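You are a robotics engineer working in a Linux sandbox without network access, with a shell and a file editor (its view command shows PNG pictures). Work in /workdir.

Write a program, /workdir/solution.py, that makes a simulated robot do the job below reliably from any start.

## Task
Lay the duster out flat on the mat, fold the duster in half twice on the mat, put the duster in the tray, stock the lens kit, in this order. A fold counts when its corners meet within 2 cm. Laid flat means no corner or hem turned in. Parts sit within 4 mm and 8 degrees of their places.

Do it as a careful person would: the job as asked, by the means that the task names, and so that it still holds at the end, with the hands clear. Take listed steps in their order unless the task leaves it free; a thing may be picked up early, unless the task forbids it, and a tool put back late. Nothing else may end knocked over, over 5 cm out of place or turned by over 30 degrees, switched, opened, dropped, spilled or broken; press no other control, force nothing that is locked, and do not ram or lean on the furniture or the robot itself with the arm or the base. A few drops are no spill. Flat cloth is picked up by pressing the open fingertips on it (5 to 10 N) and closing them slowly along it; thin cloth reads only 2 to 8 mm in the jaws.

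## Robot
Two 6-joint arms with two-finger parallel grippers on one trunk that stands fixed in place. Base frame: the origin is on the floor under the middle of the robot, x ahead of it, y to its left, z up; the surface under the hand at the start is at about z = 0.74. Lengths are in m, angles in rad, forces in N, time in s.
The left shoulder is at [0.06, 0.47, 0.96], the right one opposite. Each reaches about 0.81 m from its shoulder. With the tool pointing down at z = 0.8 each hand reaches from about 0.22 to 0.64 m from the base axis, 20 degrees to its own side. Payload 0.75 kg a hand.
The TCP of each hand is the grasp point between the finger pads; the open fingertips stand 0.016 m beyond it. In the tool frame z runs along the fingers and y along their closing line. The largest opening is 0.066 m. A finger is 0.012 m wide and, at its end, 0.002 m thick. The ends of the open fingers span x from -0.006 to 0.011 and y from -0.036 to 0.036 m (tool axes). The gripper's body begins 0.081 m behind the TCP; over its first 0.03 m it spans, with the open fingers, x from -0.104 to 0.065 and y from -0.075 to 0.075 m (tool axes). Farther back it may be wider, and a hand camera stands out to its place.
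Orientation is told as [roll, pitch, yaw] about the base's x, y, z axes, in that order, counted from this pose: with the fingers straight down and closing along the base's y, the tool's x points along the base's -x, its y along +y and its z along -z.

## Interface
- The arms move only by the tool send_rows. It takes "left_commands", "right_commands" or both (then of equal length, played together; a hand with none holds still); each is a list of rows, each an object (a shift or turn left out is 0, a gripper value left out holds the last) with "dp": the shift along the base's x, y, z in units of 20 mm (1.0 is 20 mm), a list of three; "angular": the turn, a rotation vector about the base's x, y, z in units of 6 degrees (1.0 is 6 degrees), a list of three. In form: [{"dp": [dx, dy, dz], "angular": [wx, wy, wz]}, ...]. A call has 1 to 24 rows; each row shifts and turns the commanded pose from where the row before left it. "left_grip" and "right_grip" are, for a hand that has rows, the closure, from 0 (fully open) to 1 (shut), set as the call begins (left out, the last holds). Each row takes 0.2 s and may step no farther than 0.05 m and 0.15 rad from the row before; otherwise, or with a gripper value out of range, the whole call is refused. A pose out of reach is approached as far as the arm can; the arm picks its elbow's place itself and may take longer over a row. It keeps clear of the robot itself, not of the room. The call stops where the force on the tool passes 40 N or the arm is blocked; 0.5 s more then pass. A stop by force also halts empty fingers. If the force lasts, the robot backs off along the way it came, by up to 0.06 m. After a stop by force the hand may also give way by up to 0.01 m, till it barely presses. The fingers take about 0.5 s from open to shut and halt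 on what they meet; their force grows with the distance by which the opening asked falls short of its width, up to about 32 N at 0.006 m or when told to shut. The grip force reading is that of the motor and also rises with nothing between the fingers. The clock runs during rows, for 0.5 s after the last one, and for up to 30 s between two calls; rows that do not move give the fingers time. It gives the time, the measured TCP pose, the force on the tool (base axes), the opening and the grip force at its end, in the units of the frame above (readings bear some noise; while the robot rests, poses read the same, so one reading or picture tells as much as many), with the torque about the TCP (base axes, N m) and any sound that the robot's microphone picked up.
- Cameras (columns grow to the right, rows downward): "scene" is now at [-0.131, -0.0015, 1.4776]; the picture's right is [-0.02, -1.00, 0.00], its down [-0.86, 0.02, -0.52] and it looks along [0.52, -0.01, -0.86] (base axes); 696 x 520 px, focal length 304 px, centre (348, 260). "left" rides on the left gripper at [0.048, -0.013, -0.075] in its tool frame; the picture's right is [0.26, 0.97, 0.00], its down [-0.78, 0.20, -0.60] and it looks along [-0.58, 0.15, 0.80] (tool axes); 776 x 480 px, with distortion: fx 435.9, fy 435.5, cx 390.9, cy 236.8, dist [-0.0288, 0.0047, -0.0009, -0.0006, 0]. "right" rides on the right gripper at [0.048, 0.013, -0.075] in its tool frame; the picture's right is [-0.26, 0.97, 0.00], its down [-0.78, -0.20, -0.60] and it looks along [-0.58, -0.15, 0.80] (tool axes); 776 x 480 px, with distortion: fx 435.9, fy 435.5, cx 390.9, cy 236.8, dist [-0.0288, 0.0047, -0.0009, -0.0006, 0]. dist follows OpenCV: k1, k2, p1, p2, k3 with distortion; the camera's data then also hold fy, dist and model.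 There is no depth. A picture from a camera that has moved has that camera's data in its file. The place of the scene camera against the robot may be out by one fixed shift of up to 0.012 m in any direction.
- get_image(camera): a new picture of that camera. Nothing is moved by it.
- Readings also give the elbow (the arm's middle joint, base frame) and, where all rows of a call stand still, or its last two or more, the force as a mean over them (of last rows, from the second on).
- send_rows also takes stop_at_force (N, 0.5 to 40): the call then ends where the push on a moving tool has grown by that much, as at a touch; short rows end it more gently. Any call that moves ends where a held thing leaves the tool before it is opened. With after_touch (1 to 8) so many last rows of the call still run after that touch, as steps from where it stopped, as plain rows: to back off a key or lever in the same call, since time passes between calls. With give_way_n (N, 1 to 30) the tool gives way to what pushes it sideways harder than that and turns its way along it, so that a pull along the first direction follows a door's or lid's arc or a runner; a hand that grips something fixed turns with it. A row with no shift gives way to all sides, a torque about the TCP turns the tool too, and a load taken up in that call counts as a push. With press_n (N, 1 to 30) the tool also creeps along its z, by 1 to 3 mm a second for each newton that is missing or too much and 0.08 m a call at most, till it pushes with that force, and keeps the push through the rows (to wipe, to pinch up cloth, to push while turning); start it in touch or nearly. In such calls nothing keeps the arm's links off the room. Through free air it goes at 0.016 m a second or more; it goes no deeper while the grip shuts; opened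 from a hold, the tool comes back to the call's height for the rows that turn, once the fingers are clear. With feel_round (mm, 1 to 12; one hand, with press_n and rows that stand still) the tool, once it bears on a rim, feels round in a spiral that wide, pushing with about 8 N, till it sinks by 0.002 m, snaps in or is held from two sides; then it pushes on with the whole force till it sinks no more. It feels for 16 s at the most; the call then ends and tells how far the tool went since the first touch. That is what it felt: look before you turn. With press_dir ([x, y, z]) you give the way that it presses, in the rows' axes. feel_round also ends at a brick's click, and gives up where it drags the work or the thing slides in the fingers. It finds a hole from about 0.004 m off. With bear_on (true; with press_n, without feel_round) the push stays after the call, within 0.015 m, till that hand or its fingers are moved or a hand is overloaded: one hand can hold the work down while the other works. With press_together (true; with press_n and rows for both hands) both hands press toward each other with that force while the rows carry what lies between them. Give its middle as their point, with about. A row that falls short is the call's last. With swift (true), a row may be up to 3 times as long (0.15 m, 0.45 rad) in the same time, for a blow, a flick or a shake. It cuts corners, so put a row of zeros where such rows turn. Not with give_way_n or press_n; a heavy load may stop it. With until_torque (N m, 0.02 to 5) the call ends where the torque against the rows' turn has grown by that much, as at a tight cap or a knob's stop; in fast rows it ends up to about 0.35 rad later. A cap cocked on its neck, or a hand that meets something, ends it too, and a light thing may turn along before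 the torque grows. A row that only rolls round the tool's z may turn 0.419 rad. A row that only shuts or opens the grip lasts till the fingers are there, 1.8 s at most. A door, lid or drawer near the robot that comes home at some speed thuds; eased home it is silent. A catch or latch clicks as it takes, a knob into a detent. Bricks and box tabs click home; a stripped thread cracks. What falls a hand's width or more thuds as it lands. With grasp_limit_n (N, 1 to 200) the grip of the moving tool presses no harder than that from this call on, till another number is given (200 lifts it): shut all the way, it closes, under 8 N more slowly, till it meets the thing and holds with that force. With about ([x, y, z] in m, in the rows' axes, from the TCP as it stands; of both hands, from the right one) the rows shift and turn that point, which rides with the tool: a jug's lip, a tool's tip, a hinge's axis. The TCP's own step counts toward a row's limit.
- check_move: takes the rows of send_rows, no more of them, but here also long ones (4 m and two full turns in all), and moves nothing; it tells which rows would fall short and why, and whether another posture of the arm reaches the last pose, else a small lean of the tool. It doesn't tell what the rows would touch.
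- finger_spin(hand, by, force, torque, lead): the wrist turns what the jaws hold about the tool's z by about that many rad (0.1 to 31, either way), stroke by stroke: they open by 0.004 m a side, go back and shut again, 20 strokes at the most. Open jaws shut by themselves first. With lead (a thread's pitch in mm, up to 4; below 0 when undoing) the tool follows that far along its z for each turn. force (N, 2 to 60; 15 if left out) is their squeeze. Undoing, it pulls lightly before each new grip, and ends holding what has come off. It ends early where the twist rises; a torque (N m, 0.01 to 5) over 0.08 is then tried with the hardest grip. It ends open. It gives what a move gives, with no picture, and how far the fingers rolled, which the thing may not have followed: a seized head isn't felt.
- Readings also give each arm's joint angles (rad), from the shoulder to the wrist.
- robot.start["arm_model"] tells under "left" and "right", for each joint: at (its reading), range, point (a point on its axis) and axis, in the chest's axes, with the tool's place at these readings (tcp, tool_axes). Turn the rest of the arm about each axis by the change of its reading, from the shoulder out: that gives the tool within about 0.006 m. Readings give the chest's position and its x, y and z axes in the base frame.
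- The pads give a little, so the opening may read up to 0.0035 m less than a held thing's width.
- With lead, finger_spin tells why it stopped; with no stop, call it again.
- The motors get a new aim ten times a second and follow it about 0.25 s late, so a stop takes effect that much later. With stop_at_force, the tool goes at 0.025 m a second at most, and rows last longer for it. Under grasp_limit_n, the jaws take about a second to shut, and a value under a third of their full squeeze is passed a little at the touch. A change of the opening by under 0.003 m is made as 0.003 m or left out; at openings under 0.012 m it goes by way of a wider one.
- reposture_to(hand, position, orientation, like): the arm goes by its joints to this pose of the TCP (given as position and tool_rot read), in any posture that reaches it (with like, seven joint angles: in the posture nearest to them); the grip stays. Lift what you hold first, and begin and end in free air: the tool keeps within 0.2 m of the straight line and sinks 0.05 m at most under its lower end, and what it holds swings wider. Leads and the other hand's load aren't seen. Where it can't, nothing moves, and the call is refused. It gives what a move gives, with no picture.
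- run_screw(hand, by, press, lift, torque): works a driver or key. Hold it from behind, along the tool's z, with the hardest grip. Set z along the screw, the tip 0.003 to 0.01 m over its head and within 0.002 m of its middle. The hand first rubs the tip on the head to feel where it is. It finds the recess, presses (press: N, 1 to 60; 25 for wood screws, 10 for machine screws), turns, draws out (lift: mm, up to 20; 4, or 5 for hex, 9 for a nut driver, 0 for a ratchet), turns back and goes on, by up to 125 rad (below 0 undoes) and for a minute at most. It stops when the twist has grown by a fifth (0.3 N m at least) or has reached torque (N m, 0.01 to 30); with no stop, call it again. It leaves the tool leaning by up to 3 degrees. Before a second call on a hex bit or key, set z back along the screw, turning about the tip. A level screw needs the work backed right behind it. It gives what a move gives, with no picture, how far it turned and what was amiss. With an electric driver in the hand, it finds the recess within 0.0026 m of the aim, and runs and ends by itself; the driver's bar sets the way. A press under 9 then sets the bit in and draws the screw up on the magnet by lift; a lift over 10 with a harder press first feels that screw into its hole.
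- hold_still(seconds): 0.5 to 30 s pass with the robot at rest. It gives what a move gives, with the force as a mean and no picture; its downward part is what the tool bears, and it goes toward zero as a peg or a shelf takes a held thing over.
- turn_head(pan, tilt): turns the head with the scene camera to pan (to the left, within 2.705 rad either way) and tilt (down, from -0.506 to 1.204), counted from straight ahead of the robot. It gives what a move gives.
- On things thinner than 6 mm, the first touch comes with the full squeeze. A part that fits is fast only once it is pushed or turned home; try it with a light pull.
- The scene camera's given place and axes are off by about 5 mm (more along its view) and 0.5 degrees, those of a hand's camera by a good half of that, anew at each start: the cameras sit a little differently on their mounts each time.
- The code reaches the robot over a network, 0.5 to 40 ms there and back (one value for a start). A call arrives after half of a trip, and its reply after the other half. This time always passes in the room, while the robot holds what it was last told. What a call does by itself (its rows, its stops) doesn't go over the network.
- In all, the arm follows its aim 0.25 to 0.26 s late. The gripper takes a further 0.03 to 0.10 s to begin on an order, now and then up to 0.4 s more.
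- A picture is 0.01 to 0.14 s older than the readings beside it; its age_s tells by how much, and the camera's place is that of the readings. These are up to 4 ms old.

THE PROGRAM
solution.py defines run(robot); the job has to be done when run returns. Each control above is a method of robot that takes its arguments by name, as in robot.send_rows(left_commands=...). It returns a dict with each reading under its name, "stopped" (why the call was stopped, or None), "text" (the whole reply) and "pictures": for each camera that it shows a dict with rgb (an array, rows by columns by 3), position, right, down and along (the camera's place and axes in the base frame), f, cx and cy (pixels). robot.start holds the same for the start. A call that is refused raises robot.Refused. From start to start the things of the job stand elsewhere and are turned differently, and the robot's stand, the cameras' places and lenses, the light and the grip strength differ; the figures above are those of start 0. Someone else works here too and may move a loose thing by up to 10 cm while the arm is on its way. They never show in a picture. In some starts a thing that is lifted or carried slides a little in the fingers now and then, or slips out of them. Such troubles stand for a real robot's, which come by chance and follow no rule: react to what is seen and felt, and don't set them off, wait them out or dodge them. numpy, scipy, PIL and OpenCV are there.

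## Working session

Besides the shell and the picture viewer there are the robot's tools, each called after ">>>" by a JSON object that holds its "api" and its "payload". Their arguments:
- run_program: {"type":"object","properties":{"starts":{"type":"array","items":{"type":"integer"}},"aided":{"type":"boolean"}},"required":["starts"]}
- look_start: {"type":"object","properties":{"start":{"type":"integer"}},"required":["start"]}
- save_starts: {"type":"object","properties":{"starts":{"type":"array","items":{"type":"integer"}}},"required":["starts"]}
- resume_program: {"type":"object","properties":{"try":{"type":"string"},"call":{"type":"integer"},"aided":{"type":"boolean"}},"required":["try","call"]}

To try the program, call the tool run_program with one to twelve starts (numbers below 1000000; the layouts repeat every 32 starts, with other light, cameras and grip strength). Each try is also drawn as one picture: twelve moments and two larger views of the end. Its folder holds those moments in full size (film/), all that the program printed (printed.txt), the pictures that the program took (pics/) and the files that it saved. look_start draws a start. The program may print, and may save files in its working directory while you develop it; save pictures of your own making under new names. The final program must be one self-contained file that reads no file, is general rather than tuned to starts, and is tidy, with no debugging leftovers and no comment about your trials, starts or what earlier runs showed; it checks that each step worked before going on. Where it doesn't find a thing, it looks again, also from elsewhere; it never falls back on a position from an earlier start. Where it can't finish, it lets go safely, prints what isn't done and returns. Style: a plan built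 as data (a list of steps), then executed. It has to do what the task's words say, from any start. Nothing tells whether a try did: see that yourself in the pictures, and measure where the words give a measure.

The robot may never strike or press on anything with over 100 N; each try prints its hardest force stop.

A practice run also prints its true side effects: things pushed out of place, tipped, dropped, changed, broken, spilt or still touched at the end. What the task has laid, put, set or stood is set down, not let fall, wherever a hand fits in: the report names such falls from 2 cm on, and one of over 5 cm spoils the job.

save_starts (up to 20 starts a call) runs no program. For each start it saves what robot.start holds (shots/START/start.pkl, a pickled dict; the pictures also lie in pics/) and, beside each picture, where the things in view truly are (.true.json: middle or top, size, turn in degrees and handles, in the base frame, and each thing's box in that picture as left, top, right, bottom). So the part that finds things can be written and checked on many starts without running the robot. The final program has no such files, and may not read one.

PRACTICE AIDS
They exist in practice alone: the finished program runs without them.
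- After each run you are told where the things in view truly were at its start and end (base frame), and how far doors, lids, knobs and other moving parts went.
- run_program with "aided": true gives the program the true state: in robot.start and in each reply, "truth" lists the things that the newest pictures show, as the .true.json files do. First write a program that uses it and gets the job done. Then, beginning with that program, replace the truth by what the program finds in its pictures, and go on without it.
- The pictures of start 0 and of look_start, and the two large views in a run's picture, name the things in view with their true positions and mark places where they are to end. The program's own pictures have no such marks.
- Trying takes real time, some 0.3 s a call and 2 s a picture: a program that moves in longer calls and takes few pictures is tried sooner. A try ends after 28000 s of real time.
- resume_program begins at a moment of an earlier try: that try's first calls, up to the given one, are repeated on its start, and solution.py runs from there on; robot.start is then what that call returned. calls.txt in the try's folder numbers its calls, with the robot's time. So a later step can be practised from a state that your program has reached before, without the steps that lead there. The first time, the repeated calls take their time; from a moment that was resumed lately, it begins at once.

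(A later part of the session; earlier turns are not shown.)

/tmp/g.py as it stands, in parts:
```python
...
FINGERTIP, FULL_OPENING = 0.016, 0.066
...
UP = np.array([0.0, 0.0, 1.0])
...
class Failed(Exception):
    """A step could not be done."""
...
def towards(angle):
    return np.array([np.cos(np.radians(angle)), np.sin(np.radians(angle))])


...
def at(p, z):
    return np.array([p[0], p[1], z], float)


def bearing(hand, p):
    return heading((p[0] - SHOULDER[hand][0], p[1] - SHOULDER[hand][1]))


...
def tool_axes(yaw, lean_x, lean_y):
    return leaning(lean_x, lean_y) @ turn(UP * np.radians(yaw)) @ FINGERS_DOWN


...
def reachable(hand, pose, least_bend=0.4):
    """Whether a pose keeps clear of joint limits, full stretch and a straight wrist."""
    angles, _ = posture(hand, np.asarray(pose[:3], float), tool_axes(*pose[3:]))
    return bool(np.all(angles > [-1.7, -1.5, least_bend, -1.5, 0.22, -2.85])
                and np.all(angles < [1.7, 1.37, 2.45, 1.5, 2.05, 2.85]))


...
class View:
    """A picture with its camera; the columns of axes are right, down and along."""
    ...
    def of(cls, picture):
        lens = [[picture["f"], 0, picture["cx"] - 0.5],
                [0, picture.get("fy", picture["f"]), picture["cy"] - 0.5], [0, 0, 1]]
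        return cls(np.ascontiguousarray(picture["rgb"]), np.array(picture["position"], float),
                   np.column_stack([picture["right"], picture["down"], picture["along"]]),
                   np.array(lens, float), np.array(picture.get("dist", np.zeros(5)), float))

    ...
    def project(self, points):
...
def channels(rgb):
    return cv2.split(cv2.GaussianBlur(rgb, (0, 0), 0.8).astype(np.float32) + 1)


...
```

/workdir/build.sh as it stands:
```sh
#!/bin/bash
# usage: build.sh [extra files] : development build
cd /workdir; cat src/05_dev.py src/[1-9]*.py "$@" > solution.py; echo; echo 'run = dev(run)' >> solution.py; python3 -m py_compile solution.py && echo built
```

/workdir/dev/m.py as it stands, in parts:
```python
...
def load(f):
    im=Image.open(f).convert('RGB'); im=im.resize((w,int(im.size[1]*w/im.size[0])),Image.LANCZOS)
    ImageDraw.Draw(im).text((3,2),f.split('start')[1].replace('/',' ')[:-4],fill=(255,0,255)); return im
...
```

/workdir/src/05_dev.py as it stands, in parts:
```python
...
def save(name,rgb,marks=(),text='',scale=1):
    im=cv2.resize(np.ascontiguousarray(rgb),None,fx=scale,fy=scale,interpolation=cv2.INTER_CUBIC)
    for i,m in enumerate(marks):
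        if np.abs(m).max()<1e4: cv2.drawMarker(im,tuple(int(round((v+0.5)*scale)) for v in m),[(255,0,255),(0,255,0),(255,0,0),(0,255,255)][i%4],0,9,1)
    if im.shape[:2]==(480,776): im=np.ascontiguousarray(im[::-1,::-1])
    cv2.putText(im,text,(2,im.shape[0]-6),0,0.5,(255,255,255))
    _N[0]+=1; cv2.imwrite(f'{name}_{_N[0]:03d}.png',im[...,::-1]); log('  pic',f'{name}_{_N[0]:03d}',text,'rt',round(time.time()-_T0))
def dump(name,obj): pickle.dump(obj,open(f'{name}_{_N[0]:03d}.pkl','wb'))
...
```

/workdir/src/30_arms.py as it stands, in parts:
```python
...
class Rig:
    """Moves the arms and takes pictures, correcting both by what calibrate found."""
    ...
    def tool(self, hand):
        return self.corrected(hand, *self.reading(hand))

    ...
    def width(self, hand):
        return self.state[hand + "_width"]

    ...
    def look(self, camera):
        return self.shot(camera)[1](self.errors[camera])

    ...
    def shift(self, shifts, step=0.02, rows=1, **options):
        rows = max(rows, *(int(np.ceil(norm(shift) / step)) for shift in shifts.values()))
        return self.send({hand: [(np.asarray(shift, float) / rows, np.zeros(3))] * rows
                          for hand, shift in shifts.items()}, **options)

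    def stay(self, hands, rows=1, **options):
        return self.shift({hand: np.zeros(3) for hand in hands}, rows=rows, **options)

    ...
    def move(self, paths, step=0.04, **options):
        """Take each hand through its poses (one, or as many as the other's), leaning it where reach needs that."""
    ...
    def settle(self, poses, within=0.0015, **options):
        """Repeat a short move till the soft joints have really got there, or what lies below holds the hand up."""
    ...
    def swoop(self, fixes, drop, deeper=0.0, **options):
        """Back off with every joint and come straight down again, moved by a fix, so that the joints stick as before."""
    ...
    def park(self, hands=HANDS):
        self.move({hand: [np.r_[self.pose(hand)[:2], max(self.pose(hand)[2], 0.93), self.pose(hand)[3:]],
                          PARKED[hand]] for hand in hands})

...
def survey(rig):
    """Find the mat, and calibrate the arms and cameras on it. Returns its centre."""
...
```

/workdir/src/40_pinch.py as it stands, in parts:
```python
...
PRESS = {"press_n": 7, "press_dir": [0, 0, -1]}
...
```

View /workdir/pics/a.png

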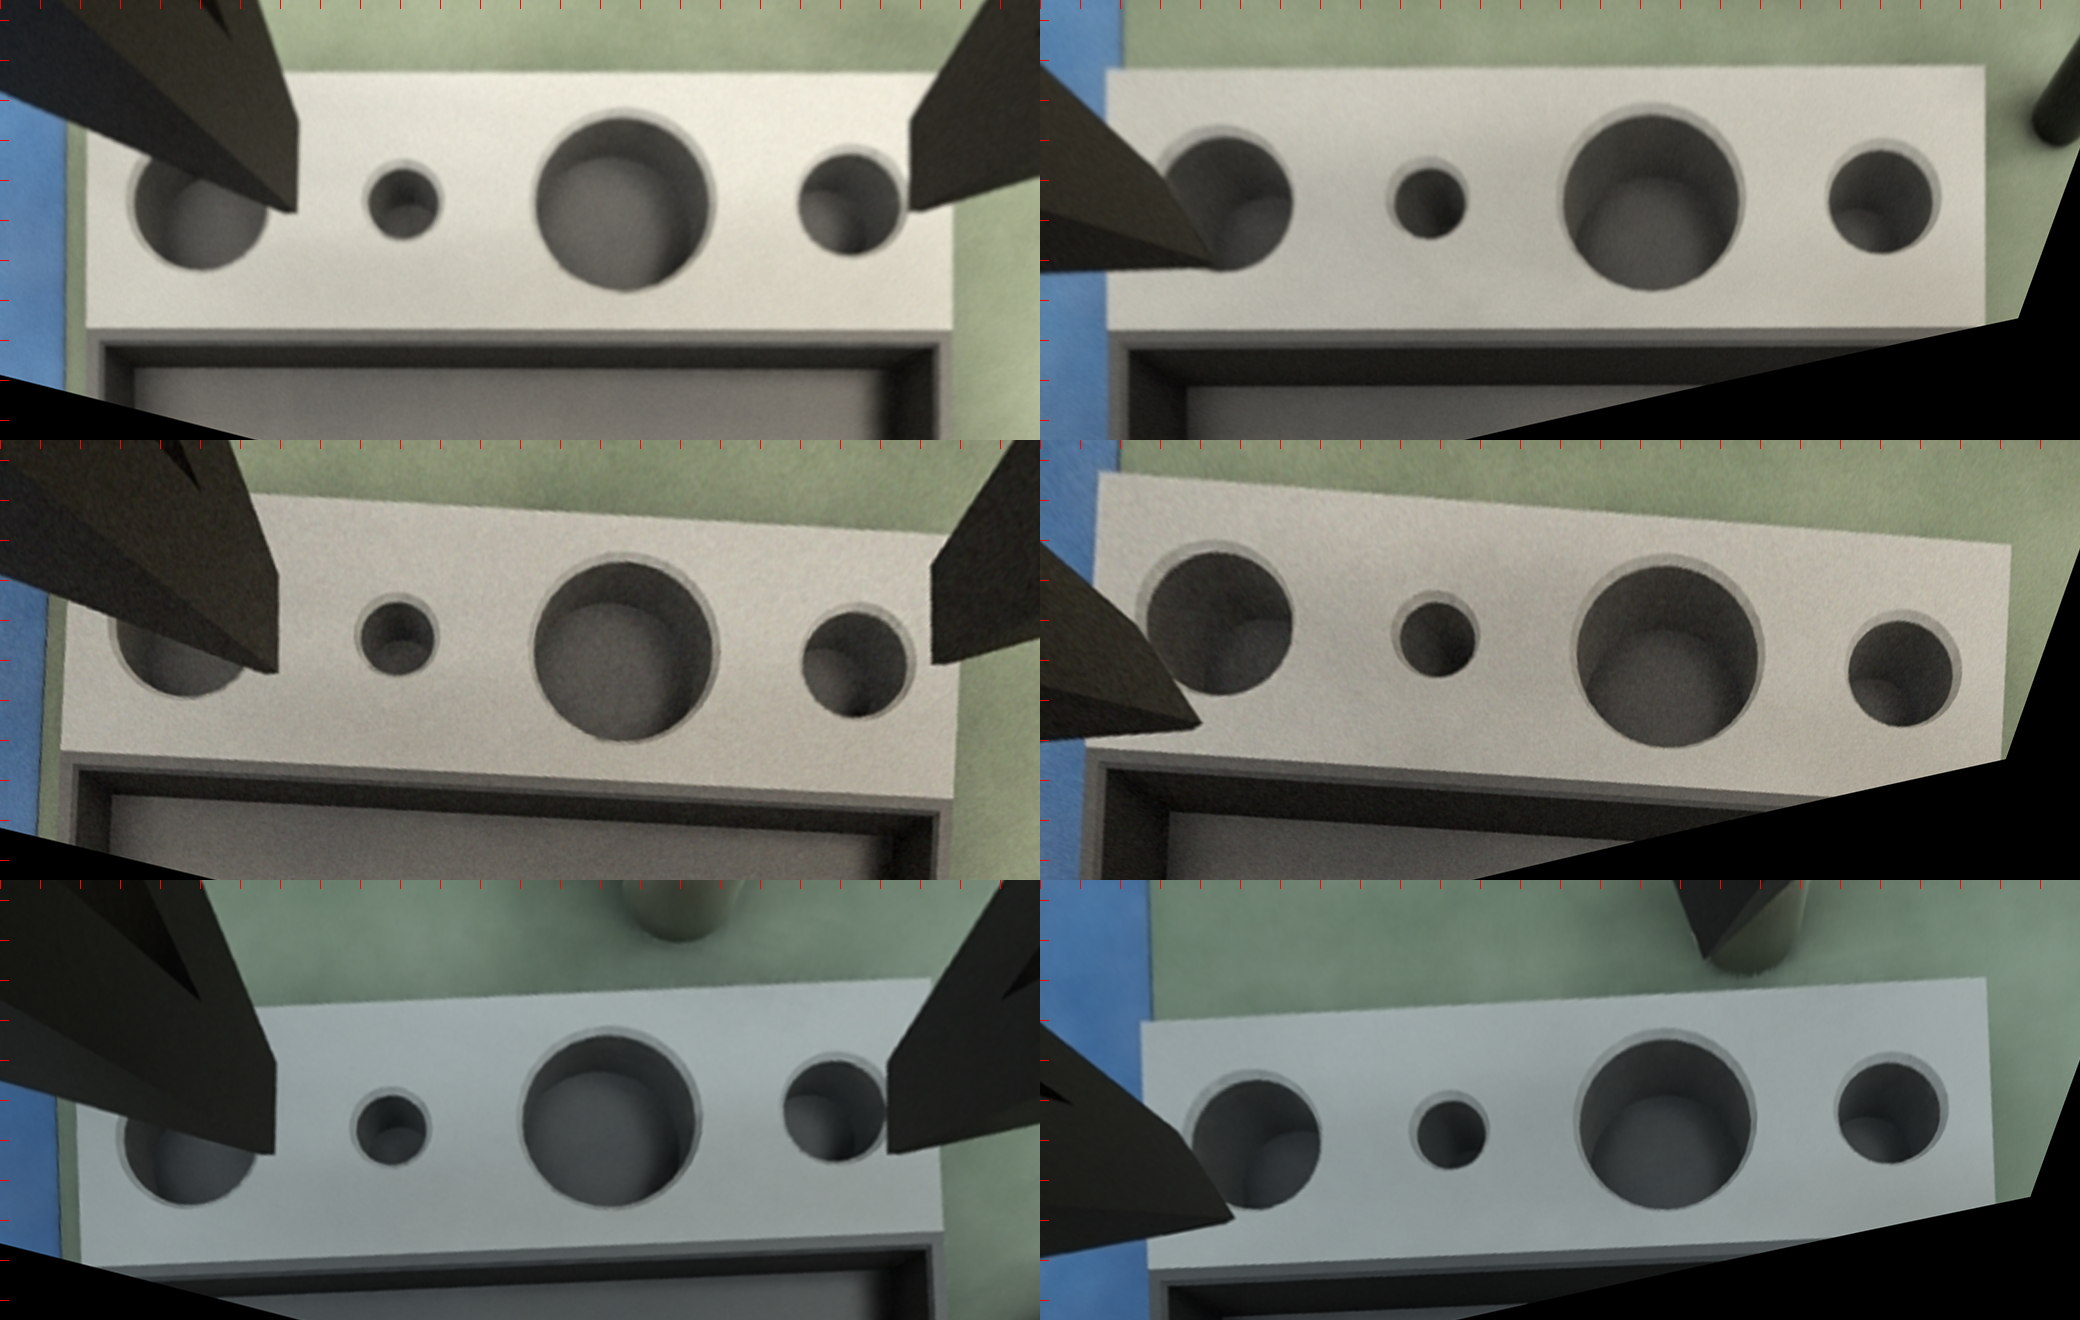

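```bash
cd /workdir; cat > src/80_kit.py <<'E'


# ---------------------------------------------------------------- the lens kit

@dataclass
class Part:
    """An upright, round part; hole is the place of its hole, to the left of the rack's middle."""
    name: str
    hole: float
    radius: float
    height: float
    grips: tuple


KIT = [
    Part("lens spray bottle", 0.0797, 0.016, 0.096, (0.05, 0.058)),
    Part("lens brush", 0.029, 0.008, 0.101, (0.052, 0.062)),
    Part("air blower", -0.026, 0.021, 0.1, (0.042, 0.046)),
    Part("swab tube", -0.0832, 0.012, 0.081, (0.052, 0.064)),
]
RACK_TOP, HOLE_FLOOR, HOLE_EDGE = 0.764, 0.744, 0.0023


def placed(points, places):
    """Points of a thing's own frame, for each of its places (x, y, heading)."""
    x, y, angle = np.atleast_2d(places).T[..., None]
    c, s = towards(angle)
    return np.stack(np.broadcast_arrays(x + c * points[:, 0] - s * points[:, 1],
                                        y + s * points[:, 0] + c * points[:, 1], points[:, 2]), -1)


def read_at(picture, view, points):
    pixels = np.clip(view.project(points), -1e4, 1e4).astype(np.float32)
    return cv2.remap(picture, pixels[..., 0], pixels[..., 1], cv2.INTER_LINEAR, borderMode=cv2.BORDER_REPLICATE)


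def best_near(score, guess, steps, count, rounds=1):
    """The best-scoring place on a grid round a guess, each round on a finer grid; and its score."""
    grid = np.stack(np.meshgrid(*[np.arange(-n, n + 1) for n in count]), -1).reshape(-1, len(count))
    for halving in range(rounds):
        places = guess + grid * steps / 2 ** halving
        scores = score(places)
        guess = places[np.argmax(scores)]
    return guess, scores.max()


def hole_rings(wider):
    ring = towards(np.arange(0, 360, 10)).T
    return np.array([[*(p * (part.radius + wider) + [0, part.hole]), RACK_TOP] for part in KIT for p in ring])


def rack_in(view, guess):
    """The rack's place (x, y, heading) in a close view, and the share of the holes' edges that show there."""
    light = np.log(sum(channels(view.rgb)))

    def score(blur, cap):
        inside, outside = hole_rings(HOLE_EDGE - blur), hole_rings(HOLE_EDGE + blur)
        return lambda places: np.clip((read_at(light, view, placed(outside, places))
                                       - read_at(light, view, placed(inside, places))) / cap, -1, 1).mean(1)

    guess, _ = best_near(score(0.004, 0.6), guess, [0.003, 0.003, 2], (8, 8, 3))
    guess, _ = best_near(score(0.0015, 0.4), guess, [0.001, 0.001, 0.7], (3, 3, 3))
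    return best_near(score(0.0006, 0.2), guess, [0.0005, 0.0005, 0.3], (3, 3, 2), 2)


def hole_of(part, rack):
    return placed(np.array([[0, part.hole, RACK_TOP]]), rack)[0, 0]


def gripper_shape(opening):
    """Points on the fingers, the camera and the body, in the tool's frame."""
    fingers = [(x * (0.009 + 0.2 * back), side * (opening / 2 + y * (0.003 + 0.38 * back)), FINGERTIP - back)
               for back in np.linspace(0, 0.097, 12) for side in (-1, 1) for x in (-1, 0, 1) for y in (0, 0.5, 1)]
    camera = [(0.068, y, -0.062) for y in np.linspace(-0.04, 0.04, 7)]
    body = [(x, y, -0.081) for x in np.linspace(-0.104, 0.065, 12) for y in np.linspace(-0.075, 0.075, 11)]
    return np.array(fingers + camera + body)


def clearance(pose, shape, others):
    """The least gap between the gripper and the standing parts, given as (part, foot)."""
    points = pose[:3] + shape @ tool_axes(*pose[3:]).T
    return min([np.maximum(norm(points[:, :2] - foot[:2], axis=1) - part.radius, points[:, 2] - foot[2] - part.height).min()
                for part, foot in others] + [points[:, 2].min() - RACK_TOP])


def upright_grip(point, yaw, tilt):
    return np.r_[point, yaw, tilt * towards(yaw)]


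def plan_grip(part, foot, hole, others):
    """The poses in which to take a part and to set it into its hole, with the same tilt."""
    shape = gripper_shape(opening_for(part))

    def best_pose(point, tilt):
        options = []
        for off in range(-70, 71, 10):
            pose = upright_grip(point, bearing("right", point) + off, tilt)
            if all(reachable("right", pose + np.r_[lift * UP, 0, 0, 0]) for lift in (0, 0.11)):
                options.append((0.15 * abs(off) + 3000 * max(0, 0.016 - clearance(pose, shape, others)), pose))
        return min(options, key=lambda option: option[0], default=(np.inf, None))

    options = []
    for tilt in range(10, 51, 4):
        for grip in part.grips:
            (one, take), (other, put) = best_pose(foot + grip * UP, tilt), best_pose(at(hole, HOLE_FLOOR + grip), tilt)
            options.append((one + other + 0.4 * abs(tilt - 22) + 100 * grip, take, put))
    cost, take, put = min(options, key=lambda option: option[0])
    log("GRIP", part.name, cost, take, put, take is not None and (clearance(take, shape, others), clearance(put, shape, others)))  #D
    if cost == np.inf:
        raise Failed(f"the {part.name} is out of reach")
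    return take, put


def opening_for(part):
    return min(FULL_OPENING, 2 * part.radius + 0.026)


def raised(pose, z):
    return np.r_[pose[:2], z, pose[3:]]


def look_at(rig, point, wrist):
    """A close view of a point from above the standing parts."""
    sight = tool_axes(*wrist) @ [-0.02, 0, 0.095]
    pose = np.r_[point - sight, wrist]
    pose[2] = max(pose[2], 0.885)
    rig.move({"right": [raised(rig.pose("right"), max(rig.pose("right")[2], 0.89)), pose]})
    rig.stay(["right"])
    return rig.look("right")
E
cat > dev/k1.py <<'E'
MAXCALLS[0]=260
D=[]
def rec(rig,tag,cam='right',view=None):
    v=view or rig.look(cam); D.append(dict(tag=tag,cam=cam,view=v.__dict__,tool=rig.tool('right'),width=rig.width('right'),truth=dict(TRUTH)))
    save('k',v.rgb,text=tag); pickle.dump(D,open('D.pkl','wb')); return v
def tfoot(p): t=TRUTH[p.name]; return np.r_[t['centre'][:2],t['foot_top_z'][0]]
def run(robot):
    rig=Rig(robot); mat=survey(rig); R=['right']
    rig.park(); rig.state=robot.turn_head(pan=-0.3,tilt=0.85); rec(rig,'scene','scene')
    rig.move({'right':(0.22,-0.55,1.05,-10,12,0)},grip={'right':0.066}); rec(rig,'scene2','scene')
    rig.move({'right':(0.36,-0.36,1.0,10,10,2)}); rig.stay(R); rec(rig,'over')
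    rack=np.array([TRUTH['tray']['centre'][0]+0.108,TRUTH['tray']['centre'][1],0])
    for part in KIT:
        others=[(p,tfoot(p)) for p in KIT if p is not part]
        foot=tfoot(part); take,put=plan_grip(part,foot,hole_of(part,rack),others)
        v=look_at(rig,hole_of(part,rack),put[3:]); rec(rig,'rack',view=v); rack,sc=rack_in(v,rack); log('RACK',rack,sc,TRUTH['tray'])
        v=look_at(rig,foot+0.045*UP,take[3:]); rec(rig,'see '+part.name,view=v)
        log('MOVED',tfoot(part)-foot); take[:2]+=(tfoot(part)-foot)[:2]; foot=tfoot(part)
        rig.move({'right':[raised(take,0.88),raised(take,take[2]+0.004)]},step=0.02,grip={'right':opening_for(part)}); rig.settle({'right':take},0.003)
        rec(rig,'at '+part.name)
        rig.stay(R,grip={'right':0},grasp_limit_n=15)
        p,axes=rig.tool('right'); own_foot=(foot-p)@axes; log('INHAND',own_foot,UP@axes,rig.width('right')); own_foot[1]=0
        up=UP@axes
        rig.move({'right':raised(take,take[2]+0.115)}); rec(rig,'held '+part.name)
        hole=hole_of(part,rack); hover=0.012
        put[:3]=hole+hover*UP-tool_axes(*put[3:])@own_foot
        rig.move({'right':[raised(put,take[2]+0.115),raised(put,put[2]+0.006)]},step=0.03)
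        def miss():
            m=rig.miss('right',put); p,axes=rig.tool('right'); return m, hole-(p+axes@own_foot)
        for _ in range(2): rig.swoop({'right':miss()[0]},0.015); log('HOVER',miss()[1]*1000)
        v=rec(rig,'hover '+part.name); log('RACK2',*rack_in(v,rack),TRUTH[part.name])
        rig.swoop({'right':miss()[0]*0.7},0.015,deeper=hover+0.003); log('DOWN',miss()[1]*1000)
        rig.stay(R,rows=8,**PRESS); log('PRESSED',miss()[1]*1000)
        if miss()[1][2]<0.010:
            rec(rig,'stuck '+part.name); log(TRUTH[part.name],TRUTH['tray'])
            rig.stay(R,rows=2,feel_round=8,**PRESS); log('FELT',miss()[1]*1000,rig.state['text'][:700])
        rec(rig,'in '+part.name)
        rig.stay(R,grip={'right':2*part.radius+0.012}); rig.shift({'right':0.09*UP},step=0.02)
        rec(rig,'left '+part.name); log('RESULT',part.name,TRUTH[part.name],TRUTH['tray'])
    rig.park(); rec(rig,'end','scene')
E
./build.sh dev/k1.py
cat src/10_geometry.py src/20_pictures.py src/80_kit.py > /tmp/g.py; cat > /tmp/k2.py <<'E'
def log(*a): print(*a)
exec(open('/tmp/g.py').read())
import pickle,time,json
for s,ty in ((1,(0.435,-0.136)),(2,(0.485,-0.236)),(12,(0.435,-0.186))):
    D=[d for d in pickle.load(open(f'/workdir/runs/012_start{s}/D.pkl','rb')) if d['tag']=='kit']
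    for d in D[:3]:
        t=time.time(); print(s,rack_in(View.of(d['c']),np.array([ty[0]+0.108,ty[1],0])),round(time.time()-t,2))
np.set_printoptions(precision=3,suppress=True,linewidth=200)
worst=[]
def log(*a): worst.append(a)
for s in range(32):
    seen={}
    for c in ('scene','left','right'):
        for x in json.load(open(f'/workdir/shots/{s}/pics/000_{c}.true.json')).get('things',[]):
            seen[x['name']+('2' if x['name']=='tray' and 'top' in x else '')]=x
    tr=seen.get('tray',{'centre':[0.435,-0.236]})['centre']; rack=np.array([tr[0]+0.108,tr[1],0])
    feet={p.name:np.r_[seen[p.name]['centre'][:2],0.74] for p in KIT}
    out=[]
    for p in KIT:
        plan_grip(p,feet[p.name],hole_of(p,rack),[(q,feet[q.name]) for q in KIT if q is not p]); feet[p.name]=at(hole_of(p,rack),0.744)
        a=worst[-1]; out.append(f"t{norm(a[3][4:]):.0f} y{a[3][3]-bearing('right',a[3]):.0f}/{a[4][3]-bearing('right',a[4]):.0f} c{a[5][0]*1000:.0f}/{a[5][1]*1000:.0f}")
    print(s,' | '.join(out))
E
time python3 /tmp/k2.py
```

```text
built
1 (array([ 0.54775, -0.136  , -0.3    ]), np.float32(0.72973317)) 0.08
1 (array([ 0.5485 , -0.13175,  0.75   ]), np.float32(0.6564206)) 0.06
1 (array([ 0.549 , -0.1365,  1.3   ]), np.float32(0.6484763)) 0.05
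2 (array([ 0.59625, -0.2365 , -3.15   ]), np.float32(0.66741973)) 0.05
2 (array([ 0.59575, -0.23675, -4.4    ]), np.float32(0.5717016)) 0.06
2 (array([ 0.59575, -0.23925, -5.55   ]), np.float32(0.5971117)) 0.05
12 (array([ 0.53725, -0.18275,  2.4    ]), np.float32(0.6927841)) 0.06
12 (array([ 0.53675, -0.18625,  2.85   ]), np.float32(0.67833877)) 0.05
12 (array([ 0.539  , -0.18825,  3.7    ]), np.float32(0.6189655)) 0.06
0 t22 y0/0 c16/20 | t22 y0/40 c20/17 | t30 y0/10 c4/8 | t14 y0/50 c22/19
1 t22 y0/0 c16/20 | t22 y0/30 c20/16 | t22 y0/0 c4/8 | t22 y0/40 c22/18
2 t14 y0/0 c16/20 | t22 y0/40 c20/16 | t26 y0/10 c4/8 | t18 y0/50 c22/18
3 t22 y0/0 c16/20 | t22 y0/40 c20/17 | t10 y0/10 c5/9 | t22 y0/50 c22/18
4 t22 y-10/0 c16/20 | t18 y0/30 c19/17 | t14 y0/0 c4/8 | t22 y0/40 c22/18
5 t18 y-20/0 c16/20 | t22 y-40/30 c17/16 | t22 y0/0 c4/8 | t34 y20/40 c-2/16
6 t22 y-60/0 c16/20 | t30 y0/40 c20/19 | t10 y0/0 c5/8 | t22 y0/40 c22/18
7 t22 y0/0 c16/20 | t22 y0/40 c20/17 | t10 y0/10 c5/9 | t42 y0/60 c22/19
8 t38 y70/0 c6/20 | t34 y0/30 c20/15 | t22 y0/0 c4/8 | t22 y0/40 c22/19
9 t14 y0/0 c16/20 | t22 y-10/40 c9/16 | t22 y0/10 c4/8 | t22 y0/50 c22/17
10 t22 y0/0 c16/20 | t22 y0/30 c20/16 | t10 y0/0 c5/8 | t22 y0/40 c22/18
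11 t10 y0/0 c17/21 | t22 y0/40 c16/17 | t10 y0/10 c5/9 | t18 y0/50 c22/18
12 t22 y0/0 c16/20 | t30 y0/40 c20/17 | t22 y0/0 c4/8 | t18 y0/40 c22/16
13 t22 y20/0 c15/20 | t22 y0/30 c20/16 | t38 y0/20 c4/8 | t22 y-20/40 c22/18
14 t22 y60/0 c16/20 | t22 y-40/30 c18/16 | t22 y0/0 c4/8 | t22 y0/40 c22/18
15 t18 y-20/0 c16/20 | t18 y50/30 c15/17 | t14 y0/0 c4/8 | t22 y0/40 c22/18
16 t18 y0/0 c16/20 | t14 y0/40 c16/19 | t10 y0/10 c5/9 | t22 y0/50 c22/18
17 t22 y0/0 c16/20 | t22 y0/40 c20/17 | t10 y0/10 c5/9 | t10 y0/50 c9/19
18 t18 y0/0 c15/20 | t22 y0/30 c20/16 | t14 y0/0 c4/8 | t22 y0/40 c22/18
19 t38 y20/0 c16/20 | t22 y0/30 c20/16 | t10 y0/0 c5/8 | t22 y0/40 c22/18
20 t26 y0/0 c16/20 | t22 y-20/30 c20/16 | t22 y0/0 c4/8 | t18 y0/40 c22/18
21 t10 y0/0 c7/21 | t18 y-50/30 c18/16 | t10 y0/10 c5/9 | t14 y0/40 c22/17
22 t26 y0/0 c16/20 | t22 y0/30 c20/16 | t14 y0/0 c4/8 | t22 y0/40 c22/18
23 t22 y-60/0 c16/20 | t22 y0/40 c20/19 | t22 y0/0 c4/8 | t14 y0/40 c22/17
24 t14 y0/0 c16/20 | t22 y0/40 c20/16 | t22 y0/10 c4/8 | t14 y0/50 c22/19
25 t14 y0/0 c16/20 | t10 y10/40 c11/18 | t10 y0/10 c5/9 | t22 y0/50 c22/18
26 t18 y0/0 c15/20 | t22 y10/30 c20/16 | t22 y0/0 c4/8 | t18 y0/40 c22/18
27 t22 y0/0 c16/20 | t22 y0/30 c20/16 | t30 y0/0 c4/8 | t22 y-20/40 c22/18
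28 t18 y0/0 c15/20 | t22 y0/30 c20/16 | t26 y0/0 c4/8 | t18 y0/40 c22/18
29 t14 y0/0 c16/20 | t22 y0/40 c20/17 | t26 y0/10 c4/8 | t22 y0/50 c22/18
30 t38 y-50/0 c16/20 | t34 y30/30 c19/17 | t22 y0/0 c4/8 | t22 y0/30 c22/17
31 t38 y0/0 c16/20 | t14 y-10/40 c16/18 | t10 y0/20 c5/9 | t22 y0/50 c22/17
real	0m33.104s
user	0m32.276s
sys	0m0.244s
```

```bash
cd /workdir; python3 - <<'E'
s=open('src/80_kit.py').read()
s=s.replace("for part, foot in others] + [points[:, 2].min() - RACK_TOP])","for part, foot in others], default=np.inf)").replace("return min([np.maximum","return min([np.maximum")
s=s.replace("""    shape = gripper_shape(opening_for(part))

    def best_pose(point, tilt):
        options = []""","""    def best_pose(point, tilt, opening):
        options, shape = [], gripper_shape(opening)""")
s=s.replace("(one, take), (other, put) = best_pose(foot + grip * UP, tilt), best_pose(at(hole, HOLE_FLOOR + grip), tilt)","one, take = best_pose(foot + grip * UP, tilt, opening_for(part))\n            other, put = best_pose(at(hole, HOLE_FLOOR + grip), tilt, 2 * part.radius + 0.012)")
s=s.replace("(clearance(take, shape, others), clearance(put, shape, others))","(clearance(take, gripper_shape(opening_for(part)), others), clearance(put, gripper_shape(2 * part.radius + 0.012), others))")
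s=s.replace("0.016 - clearance","0.014 - clearance")
open('src/80_kit.py','w').write(s)
E
./build.sh dev/k1.py
```

```text
built
```

>>> {"api": "run_program", "payload": {"starts": [1,5,8,12,14,30], "aided": true}}

```text
start 1: the program ran to its end; ended at 141 s after 118 calls; force stops 0; side effects: none; picture: runs/036_start1/film.png
truly, at the start (base frame, m): duster middle [0.448, 0.166, 0.763], its own corners [[0.369, 0.222, 0.741], [0.459, 0.182, 0.742], [0.532, 0.06, 0.741], [0.54, 0.192, 0.742]], 20% lying open; mat top [0.463, 0.189, 0.741], turned -90.0 degrees; tray top [0.403, -0.136, 0.744], turned -90.0 degrees; lens spray bottle middle [0.439, -0.324, 0.788], turned 95.0 degrees; lens brush middle [0.584, -0.278, 0.79], turned -62.0 degrees; air blower middle [0.647, -0.208, 0.79], turned 89.0 degrees; swab tube middle [0.651, -0.292, 0.78], turned 47.0 degrees; tray middle [0.435, -0.136, 0.752], turned -90.0 degrees
truly, at the end (base frame, m): duster middle [0.448, 0.166, 0.763], its own corners [[0.369, 0.222, 0.741], [0.459, 0.182, 0.742], [0.532, 0.06, 0.741], [0.54, 0.192, 0.742]], 20% lying open; tray top [0.404, -0.136, 0.744], turned -90.0 degrees; lens spray bottle middle [0.543, -0.055, 0.792], turned 115.0 degrees; lens brush middle [0.544, -0.105, 0.794], turned -24.0 degrees; air blower middle [0.544, -0.16, 0.794], turned 118.0 degrees; swab tube middle [0.544, -0.217, 0.784], turned 88.0 degrees; thumb nut middle [0.348, 0.534, 0.747], turned -90.0 degrees; thumb nut middle [0.423, 0.534, 0.747], turned -90.0 degrees; thumb nut middle [0.383, 0.599, 0.747], turned -90.0 degrees; supply module middle [0.473, 0.644, 0.761], turned -95.0 degrees; clamp bar middle [0.538, 0.539, 0.744], turned 0.0 degrees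; tray middle [0.436, -0.135, 0.752], turned -90.0 degrees

start 5: the program ran to its end; ended at 182 s after 126 calls; force stops 0; side effects: none; picture: runs/036_start5/film.png
truly, at the start (base frame, m): duster middle [0.408, 0.177, 0.761], its own corners [[0.355, 0.236, 0.741], [0.423, 0.199, 0.752], [0.508, 0.087, 0.741], [0.47, 0.186, 0.748]], 18% lying open; mat top [0.463, 0.189, 0.741], turned -90.0 degrees; tray top [0.403, -0.136, 0.744], turned -90.0 degrees; lens spray bottle middle [0.314, -0.331, 0.788], turned -83.0 degrees; lens brush middle [0.646, -0.291, 0.79], turned -87.0 degrees; air blower middle [0.58, -0.361, 0.79], turned -106.0 degrees; swab tube middle [0.619, -0.131, 0.78], turned -168.0 degrees; tray middle [0.435, -0.136, 0.752], turned -90.0 degrees
truly, at the end (base frame, m): duster middle [0.408, 0.177, 0.761], its own corners [[0.355, 0.236, 0.741], [0.423, 0.199, 0.752], [0.508, 0.087, 0.741], [0.47, 0.186, 0.748]], 18% lying open; mat top [0.463, 0.189, 0.741], turned -90.0 degrees; tray top [0.363, -0.173, 0.744], turned -97.0 degrees; lens spray bottle middle [0.499, 0.049, 0.757], turned -57.0 degrees; lens brush middle [0.591, -0.141, 0.748], turned -22.0 degrees; air blower middle [0.517, -0.208, 0.798], turned -86.0 degrees; swab tube middle [0.507, -0.266, 0.793], turned -167.0 degrees; thumb nut middle [0.348, 0.534, 0.747], turned -90.0 degrees; thumb nut middle [0.423, 0.534, 0.747], turned -90.0 degrees; thumb nut middle [0.383, 0.599, 0.747], turned -90.0 degrees; tray middle [0.394, -0.177, 0.752], turned -97.0 degrees; supply module middle [0.473, 0.644, 0.761], turned -95.0 degrees; clamp bar middle [0.538, 0.539, 0.744], turned 0.0 degrees

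start 8: the program ran to its end; ended at 186 s after 121 calls; force stops 0; side effects: none; picture: runs/036_start8/film.png
truly, at the start (base frame, m): duster middle [0.472, 0.224, 0.763], its own corners [[0.415, 0.292, 0.741], [0.484, 0.229, 0.746], [0.571, 0.125, 0.741], [0.444, 0.181, 0.741]], 19% lying open; mat top [0.513, 0.239, 0.741], turned -90.0 degrees; tray top [0.453, -0.086, 0.744], turned -90.0 degrees; lens spray bottle middle [0.515, -0.265, 0.788], turned -111.0 degrees; lens brush middle [0.654, -0.163, 0.79], turned -59.0 degrees; air blower middle [0.416, -0.238, 0.79], turned 22.0 degrees; swab tube middle [0.534, -0.32, 0.78], turned -174.0 degrees; tray middle [0.485, -0.086, 0.752], turned -90.0 degrees
truly, at the end (base frame, m): duster middle [0.472, 0.224, 0.763], its own corners [[0.415, 0.292, 0.741], [0.484, 0.229, 0.746], [0.571, 0.125, 0.741], [0.444, 0.181, 0.741]], 19% lying open; mat top [0.513, 0.239, 0.741], turned -90.0 degrees; tray top [0.464, -0.078, 0.744], turned -89.0 degrees; lens spray bottle middle [0.603, 0.003, 0.792], turned -164.0 degrees; lens brush middle [0.602, -0.029, 0.814], turned -4.0 degrees; air blower middle [0.582, -0.112, 0.797], turned 17.0 degrees; swab tube middle [0.704, -0.291, 0.752], turned -35.0 degrees; thumb nut middle [0.398, 0.584, 0.747], turned -90.0 degrees; thumb nut middle [0.473, 0.584, 0.747], turned -90.0 degrees; thumb nut middle [0.433, 0.649, 0.747], turned -90.0 degrees; screw terminal middle [0.373, 0.734, 0.756], turned -90.0 degrees

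start 12: the program ran to its end; ended at 189 s after 124 calls; force stops 0; side effects: lens swabs on the floor; picture: runs/036_start12/film.png
truly, at the start (base frame, m): duster middle [0.391, 0.083, 0.762], its own corners [[0.373, 0.175, 0.741], [0.422, 0.103, 0.742], [0.36, -0.069, 0.741], [0.452, 0.092, 0.741]], 22% lying open; mat top [0.463, 0.139, 0.741], turned -90.0 degrees; tray top [0.403, -0.186, 0.744], turned -90.0 degrees; lens spray bottle middle [0.618, -0.238, 0.788], turned -127.0 degrees; lens brush middle [0.716, -0.339, 0.79], turned -85.0 degrees; air blower middle [0.48, -0.356, 0.79], turned 139.0 degrees; swab tube middle [0.376, -0.4, 0.78], turned -12.0 degrees; tray middle [0.435, -0.186, 0.752], turned -90.0 degrees
truly, at the end (base frame, m): duster middle [0.391, 0.083, 0.762], its own corners [[0.373, 0.175, 0.741], [0.422, 0.103, 0.742], [0.36, -0.069, 0.742], [0.452, 0.092, 0.741]], 22% lying open; mat top [0.463, 0.139, 0.741], turned -90.0 degrees; tray top [0.41, -0.18, 0.744], turned -89.0 degrees; lens spray bottle middle [0.539, -0.105, 0.8], turned -103.0 degrees; lens brush middle [0.315, -0.187, 0.752], turned 1.0 degrees; air blower middle [0.55, -0.204, 0.794], turned 121.0 degrees; thumb nut middle [0.348, 0.484, 0.747], turned -90.0 degrees; thumb nut middle [0.383, 0.549, 0.747], turned -90.0 degrees; thumb nut middle [0.423, 0.484, 0.747], turned -90.0 degrees; supply module middle [0.473, 0.594, 0.761], turned -95.0 degrees; tray middle [0.442, -0.18, 0.752], turned -89.0 degrees; clamp bar middle [0.538, 0.489, 0.744], turned 0.0 degrees

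start 14: the program ran to its end; ended at 171 s after 122 calls; force stops 0; side effects: none; picture: runs/036_start14/film.png
truly, at the start (base frame, m): duster middle [0.509, 0.165, 0.761], its own corners [[0.508, 0.244, 0.741], [0.549, 0.175, 0.741], [0.508, 0.023, 0.741], [0.456, 0.162, 0.742]], 20% lying open; mat top [0.463, 0.189, 0.741], turned -90.0 degrees; tray top [0.403, -0.136, 0.744], turned -90.0 degrees; lens spray bottle middle [0.441, -0.347, 0.788], turned 104.0 degrees; lens brush middle [0.614, -0.277, 0.79], turned -124.0 degrees; air blower middle [0.531, -0.345, 0.79], turned -158.0 degrees; swab tube middle [0.404, -0.297, 0.78], turned -96.0 degrees; tray middle [0.435, -0.136, 0.752], turned -90.0 degrees
truly, at the end (base frame, m): duster middle [0.509, 0.165, 0.761], its own corners [[0.508, 0.244, 0.741], [0.549, 0.175, 0.741], [0.508, 0.023, 0.741], [0.456, 0.162, 0.742]], 20% lying open; mat top [0.463, 0.189, 0.741], turned -90.0 degrees; tray top [0.39, -0.143, 0.744], turned -92.0 degrees; lens spray bottle middle [0.555, -0.002, 0.765], turned -45.0 degrees; lens brush middle [0.531, -0.119, 0.794], turned -69.0 degrees; air blower middle [0.547, -0.163, 0.799], turned -140.0 degrees; swab tube middle [0.638, -0.258, 0.752], turned -7.0 degrees; thumb nut middle [0.348, 0.534, 0.747], turned -90.0 degrees; thumb nut middle [0.423, 0.534, 0.747], turned -90.0 degrees; thumb nut middle [0.383, 0.599, 0.747], turned -90.0 degrees; supply module middle [0.473, 0.644, 0.761], turned -95.0 degrees; tray middle [0.422, -0.144, 0.752], turned -92.0 degrees; clamp bar middle [0.538, 0.539, 0.744], turned 0.0 degrees

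start 30: the program ran to its end; ended at 168 s after 121 calls; force stops 0; side effects: none; picture: runs/036_start30/film.png
truly, at the start (base frame, m): duster middle [0.494, 0.23, 0.762], its own corners [[0.465, 0.326, 0.741], [0.517, 0.25, 0.758], [0.569, 0.114, 0.741], [0.407, 0.165, 0.746]], 24% lying open; mat top [0.463, 0.289, 0.741], turned -90.0 degrees; tray top [0.403, -0.036, 0.744], turned -90.0 degrees; lens spray bottle middle [0.296, -0.193, 0.788], turned 57.0 degrees; lens brush middle [0.572, -0.243, 0.79], turned -87.0 degrees; air blower middle [0.407, -0.235, 0.79], turned -28.0 degrees; swab tube middle [0.505, -0.21, 0.78], turned -75.0 degrees; tray middle [0.435, -0.036, 0.752], turned -90.0 degrees
truly, at the end (base frame, m): duster middle [0.494, 0.23, 0.762], its own corners [[0.465, 0.326, 0.741], [0.517, 0.25, 0.758], [0.569, 0.114, 0.741], [0.407, 0.165, 0.746]], 24% lying open; mat top [0.463, 0.289, 0.741], turned -90.0 degrees; tray top [0.4, -0.038, 0.744], turned -90.0 degrees; lens spray bottle middle [0.541, 0.042, 0.792], turned 103.0 degrees; lens brush middle [0.537, -0.276, 0.748], turned -53.0 degrees; air blower middle [0.558, -0.054, 0.798], turned -20.0 degrees; swab tube middle [0.568, -0.088, 0.776], turned -69.0 degrees
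```

```bash
cd /workdir; for s in 1 5 8 12; do echo == $s; grep -E '^(RACK|MOVED|INHAND|HOVER|DOWN|PRESSED|FELT|RESULT|GRIP|calib)' runs/036_start$s/log.txt | sed -E "s/'(size|box|name|foot_top_z)': (\[[^]]*\]|'[^']*'),? ?//g" | cut -c1-175 | grep -v HOVER | head -22; done
```

```text
== 1
calibrated [0.462, 0.189] [[[0.03, -0.16, 0.1], [-7.8, 0.8, 4.1]], ['left', [1.33, -0.27, -0.06, -2.38, 1.42, -2.1], [6.2, -0.3, -7.0]], ['right', [-0.07, -0.42, 0.57, 0.1, -0
GRIP lens spray bottle 5.0 [0.439, -0.324, 0.79, 21.068, 20.529, 7.908] [0.543, -0.056, 0.794, 40.581, 16.709, 14.311] [0.078, 0.0869]
RACK [0.543, -0.136, 0.4] 0.4626 {'centre': [0.435, -0.136, 0.752], 'yaw': -90.0, 'tilt': 0, }
MOVED [0.0, 0.0, 0.0]
INHAND [0.02, 0.001, 0.046] [-0.372, 0.0, -0.928] 0.031
RACK2 [0.544, -0.139, 3.85] 0.1616 {'centre': [0.542, -0.059, 0.822], 'yaw': 114.0, 'tilt': 0, }
DOWN [0.425, -1.625, 0.664]
PRESSED [-2.126, -2.091, 20.039]
RESULT lens spray bottle {'centre': [0.543, -0.056, 0.792], 'yaw': 115.0, 'tilt': 0, } {'centre': [0.435, -0.136, 0.752], 'yaw': -90.0, 'tilt': 0, }
GRIP lens brush 8.2 [0.584, -0.278, 0.792, 20.123, 20.657, 7.569] [0.543, -0.107, 0.796, 56.905, 12.013, 18.431] [0.0334, 0.0146]
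RACK [0.54, -0.135, -2.6] 0.3607 {'centre': [0.435, -0.136, 0.752], 'yaw': -90.0, 'tilt': 0, }
MOVED [0.0, 0.0, 0.0]
INHAND [0.018, 0.002, 0.048] [-0.376, 0.002, -0.927] 0.0149
RACK2 [0.545, -0.134, 1.5] 0.3506 {'centre': [0.544, -0.105, 0.829], 'yaw': -24.0, 'tilt': 0, }
DOWN [-0.273, -0.803, 1.404]
PRESSED [-2.474, -0.869, 19.84]
RESULT lens brush {'centre': [0.543, -0.106, 0.794], 'yaw': -24.0, 'tilt': 0, } {'centre': [0.435, -0.136, 0.752], 'yaw': -90.0, 'tilt': 0, }
GRIP air blower 7.6 [0.647, -0.208, 0.786, 4.053, 21.945, 1.555] [0.539, -0.161, 0.79, 32.845, 18.483, 11.932] [0.0154, 0.0149]
RACK [0.542, -0.134, 0.25] 0.642 {'centre': [0.435, -0.136, 0.752], 'yaw': -90.0, 'tilt': 0, }
MOVED [0.0, 0.0, 0.0]
INHAND [0.017, 0.0, 0.043] [-0.368, -0.001, -0.93] 0.0357
RACK2 [0.543, -0.134, -0.9] 0.5128 {'centre': [0.542, -0.156, 0.828], 'yaw': 118.0, 'tilt': 0, }
== 5
calibrated [0.459, 0.188] [[[-0.11, 0.02, 0.48], [-21.9, -1.1, 5.4]], ['left', [-0.27, -0.16, -0.05, 0.2, 1.12, -2.02], [4.6, 3.1, -0.8]], ['right', [0.18, 0.13, 0.04, -0.62, 
GRIP lens spray bottle 9.5 [0.314, -0.331, 0.79, -1.311, 21.994, -0.503] [0.543, -0.056, 0.794, 40.581, 16.709, 14.311] [0.1796, 0.0411]
RACK [0.538, -0.139, -0.15] 0.4429 {'centre': [0.435, -0.136, 0.752], 'yaw': -90.0, 'tilt': 0, }
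MOVED [0.0, 0.0, 0.0]
INHAND [0.018, -0.0, 0.045] [-0.377, -0.004, -0.926] 0.0307
RACK2 [0.534, -0.138, -3.0] 0.126 {'centre': [0.539, -0.064, 0.821], 'yaw': -40.0, 'tilt': 1, }
DOWN [-0.519, -0.331, -0.306]
PRESSED [-5.019, -4.442, 0.416]
FELT [-11.344, 3.904, 6.35] time: 62.9
RESULT lens spray bottle {'centre': [0.5, 0.049, 0.757], 'yaw': -57.0, 'tilt': 90, } {'centre': [0.429, -0.158, 0.752], 'yaw': -93.0, 'tilt': 0, }
GRIP lens brush 11.2 [0.646, -0.291, 0.792, -23.014, 20.249, -8.601] [0.538, -0.11, 0.796, 37.009, 17.568, 13.243] [0.0143, 0.0438]
RACK [0.531, -0.166, -3.0] 0.411 {'centre': [0.429, -0.158, 0.752], 'yaw': -93.0, 'tilt': 0, }
MOVED [0.0, 0.0, 0.0]
INHAND [0.016, 0.002, 0.045] [-0.372, -0.007, -0.928] 0.015
RACK2 [0.531, -0.166, -3.0] 0.4957 {'centre': [0.533, -0.137, 0.827], 'yaw': -27.0, 'tilt': 0, }
DOWN [0.091, -1.295, 0.141]
PRESSED [-3.112, -3.753, 0.997]
FELT [0.138, -8.108, 15.234] time: 106.3
RESULT lens brush {'centre': [0.595, -0.142, 0.748], 'yaw': -22.0, 'tilt': 90, } {'centre': [0.414, -0.163, 0.752], 'yaw': -93.0, 'tilt': 0, }
GRIP air blower 4.2 [0.58, -0.361, 0.782, 11.839, 21.532, 4.513] [0.53, -0.192, 0.786, 30.636, 18.929, 11.211] [0.1284, 0.0503]
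RACK [0.516, -0.172, -3.15] 0.5376 {'centre': [0.414, -0.163, 0.752], 'yaw': -93.0, 'tilt': 0, }
MOVED [0.0, 0.0, 0.0]
== 8
calibrated [0.518, 0.242] [[[0.05, -0.54, 0.14], [3.2, 4.0, 0.7]], ['left', [-0.42, 0.0, 0.23, 1.33, -2.2, 1.23], [2.2, 0.6, 1.2]], ['right', [-0.03, -0.11, -0.35, 1.69, -2.06
GRIP lens spray bottle 47.4349 [0.515, -0.265, 0.798, 94.254, -2.819, 37.895] [0.593, -0.006, 0.802, 41.023, 28.669, 24.942] [0.0058, 0.0754]
RACK [0.597, -0.082, -0.55] 0.4022 {'centre': [0.485, -0.086, 0.752], 'yaw': -90.0, 'tilt': 0, }
MOVED [0.0, 0.0, 0.0]
INHAND [0.034, -0.0, 0.044] [-0.611, 0.001, -0.792] 0.031
RACK2 [0.571, -0.102, 1.55] 0.0981 {'centre': [0.594, -0.005, 0.82], 'yaw': -165.0, 'tilt': 0, }
DOWN [-0.531, -1.169, -2.794]
PRESSED [-0.761, -1.58, 12.089]
RESULT lens spray bottle {'centre': [0.597, -0.005, 0.792], 'yaw': -165.0, 'tilt': 0, } {'centre': [0.488, -0.083, 0.752], 'yaw': -90.0, 'tilt': 0, }
GRIP lens brush 19.8831 [0.654, -0.163, 0.792, 27.332, 37.311, 19.284] [0.597, -0.053, 0.796, 77.829, 8.855, 41.056] [0.0648, 0.0138]
RACK [0.598, -0.075, -3.7] 0.1791 {'centre': [0.488, -0.083, 0.752], 'yaw': -90.0, 'tilt': 0, }
MOVED [0.0, 0.0, 0.0]
INHAND [0.034, 0.002, 0.037] [-0.668, -0.006, -0.744] 0.0149
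RACK2 [0.604, -0.069, -8.55] 0.214 {'centre': [0.599, -0.044, 0.828], 'yaw': -8.0, 'tilt': 0, }
DOWN [-0.554, -0.656, -0.154]
PRESSED [-1.89, -2.81, -0.209]
FELT [-2.59, -9.716, 3.791] time: 97.4
RESULT lens brush {'centre': [0.595, -0.037, 0.814], 'yaw': -5.0, 'tilt': 0, } {'centre': [0.488, -0.083, 0.752], 'yaw': -90.0, 'tilt': 0, }
GRIP air blower 4.2 [0.416, -0.238, 0.782, 33.092, 18.432, 12.012] [0.597, -0.101, 0.786, 34.526, 18.125, 12.469] [0.0578, 0.0178]
RACK [0.603, -0.079, -1.6] 0.5889 {'centre': [0.488, -0.083, 0.752], 'yaw': -90.0, 'tilt': 0, }
MOVED [0.0, 0.0, 0.0]
INHAND [0.014, -0.0, 0.036] [-0.378, 0.0, -0.926] 0.0353
== 12
calibrated [0.468, 0.139] [[[-0.23, 0.15, 0.08], [4.5, -3.3, -9.7]], ['left', [0.56, -0.01, 0.13, -1.15, -1.5, -1.88], [-2.2, -0.9, -1.0]], ['right', [-0.53, 0.12, -0.09, -0.2
GRIP lens spray bottle 5.0 [0.618, -0.238, 0.79, 22.576, 20.314, 8.446] [0.543, -0.106, 0.794, 36.98, 17.575, 13.234] [0.0516, 0.1189]
RACK [0.55, -0.188, 0.15] 0.5485 {'centre': [0.435, -0.186, 0.752], 'yaw': -90.0, 'tilt': 0, }
MOVED [0.0, 0.0, 0.0]
INHAND [0.015, 0.0, 0.043] [-0.369, 0.001, -0.93] 0.0308
RACK2 [0.54, -0.19, 2.55] 0.0834 {'centre': [0.544, -0.103, 0.824], 'yaw': -109.0, 'tilt': 0, }
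DOWN [-0.393, -0.447, -0.245]
PRESSED [-3.413, -1.249, -0.006]
FELT [2.388, 1.783, 8.243] time: 59.6
RESULT lens spray bottle {'centre': [0.536, -0.109, 0.801], 'yaw': -107.0, 'tilt': 19, } {'centre': [0.439, -0.181, 0.752], 'yaw': -90.0, 'tilt': 0, }
GRIP lens brush 15.5048 [0.716, -0.339, 0.792, 11.293, 29.419, 5.875] [0.549, -0.159, 0.796, 72.454, 9.044, 28.604] [0.117, 0.0136]
RACK [0.556, -0.185, 2.95] 0.2521 {'centre': [0.439, -0.181, 0.752], 'yaw': -90.0, 'tilt': 0, }
MOVED [0.0, 0.0, 0.0]
INHAND [0.023, -0.002, 0.042] [-0.491, 0.002, -0.871] 0.015
RACK2 [0.55, -0.187, 1.1] 0.2253 {'centre': [0.546, -0.143, 0.825], 'yaw': -27.0, 'tilt': 1, }
DOWN [-0.042, -1.819, -0.225]
PRESSED [-1.923, -2.727, 0.053]
FELT [-0.856, 5.338, 5.818] time: 106.7
RESULT lens brush {'centre': [0.536, -0.198, 0.772], 'yaw': -19.0, 'tilt': 90, } {'centre': [0.439, -0.18, 0.752], 'yaw': -90.0, 'tilt': 0, }
GRIP air blower 37.0913 [0.48, -0.356, 0.786, 15.186, 13.511, 3.667] [0.557, -0.211, 0.79, -2.476, 13.987, -0.605] [0.019, 0.0057]
RACK [0.554, -0.182, 0.4] 0.4787 {'centre': [0.439, -0.18, 0.752], 'yaw': -90.0, 'tilt': 0, }
MOVED [0.0, 0.0, 0.0]
```

```bash
cd /workdir; python3 dev/m.py 036_5 5 400 k 3 32
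```

```text
(2000, 1482)
```

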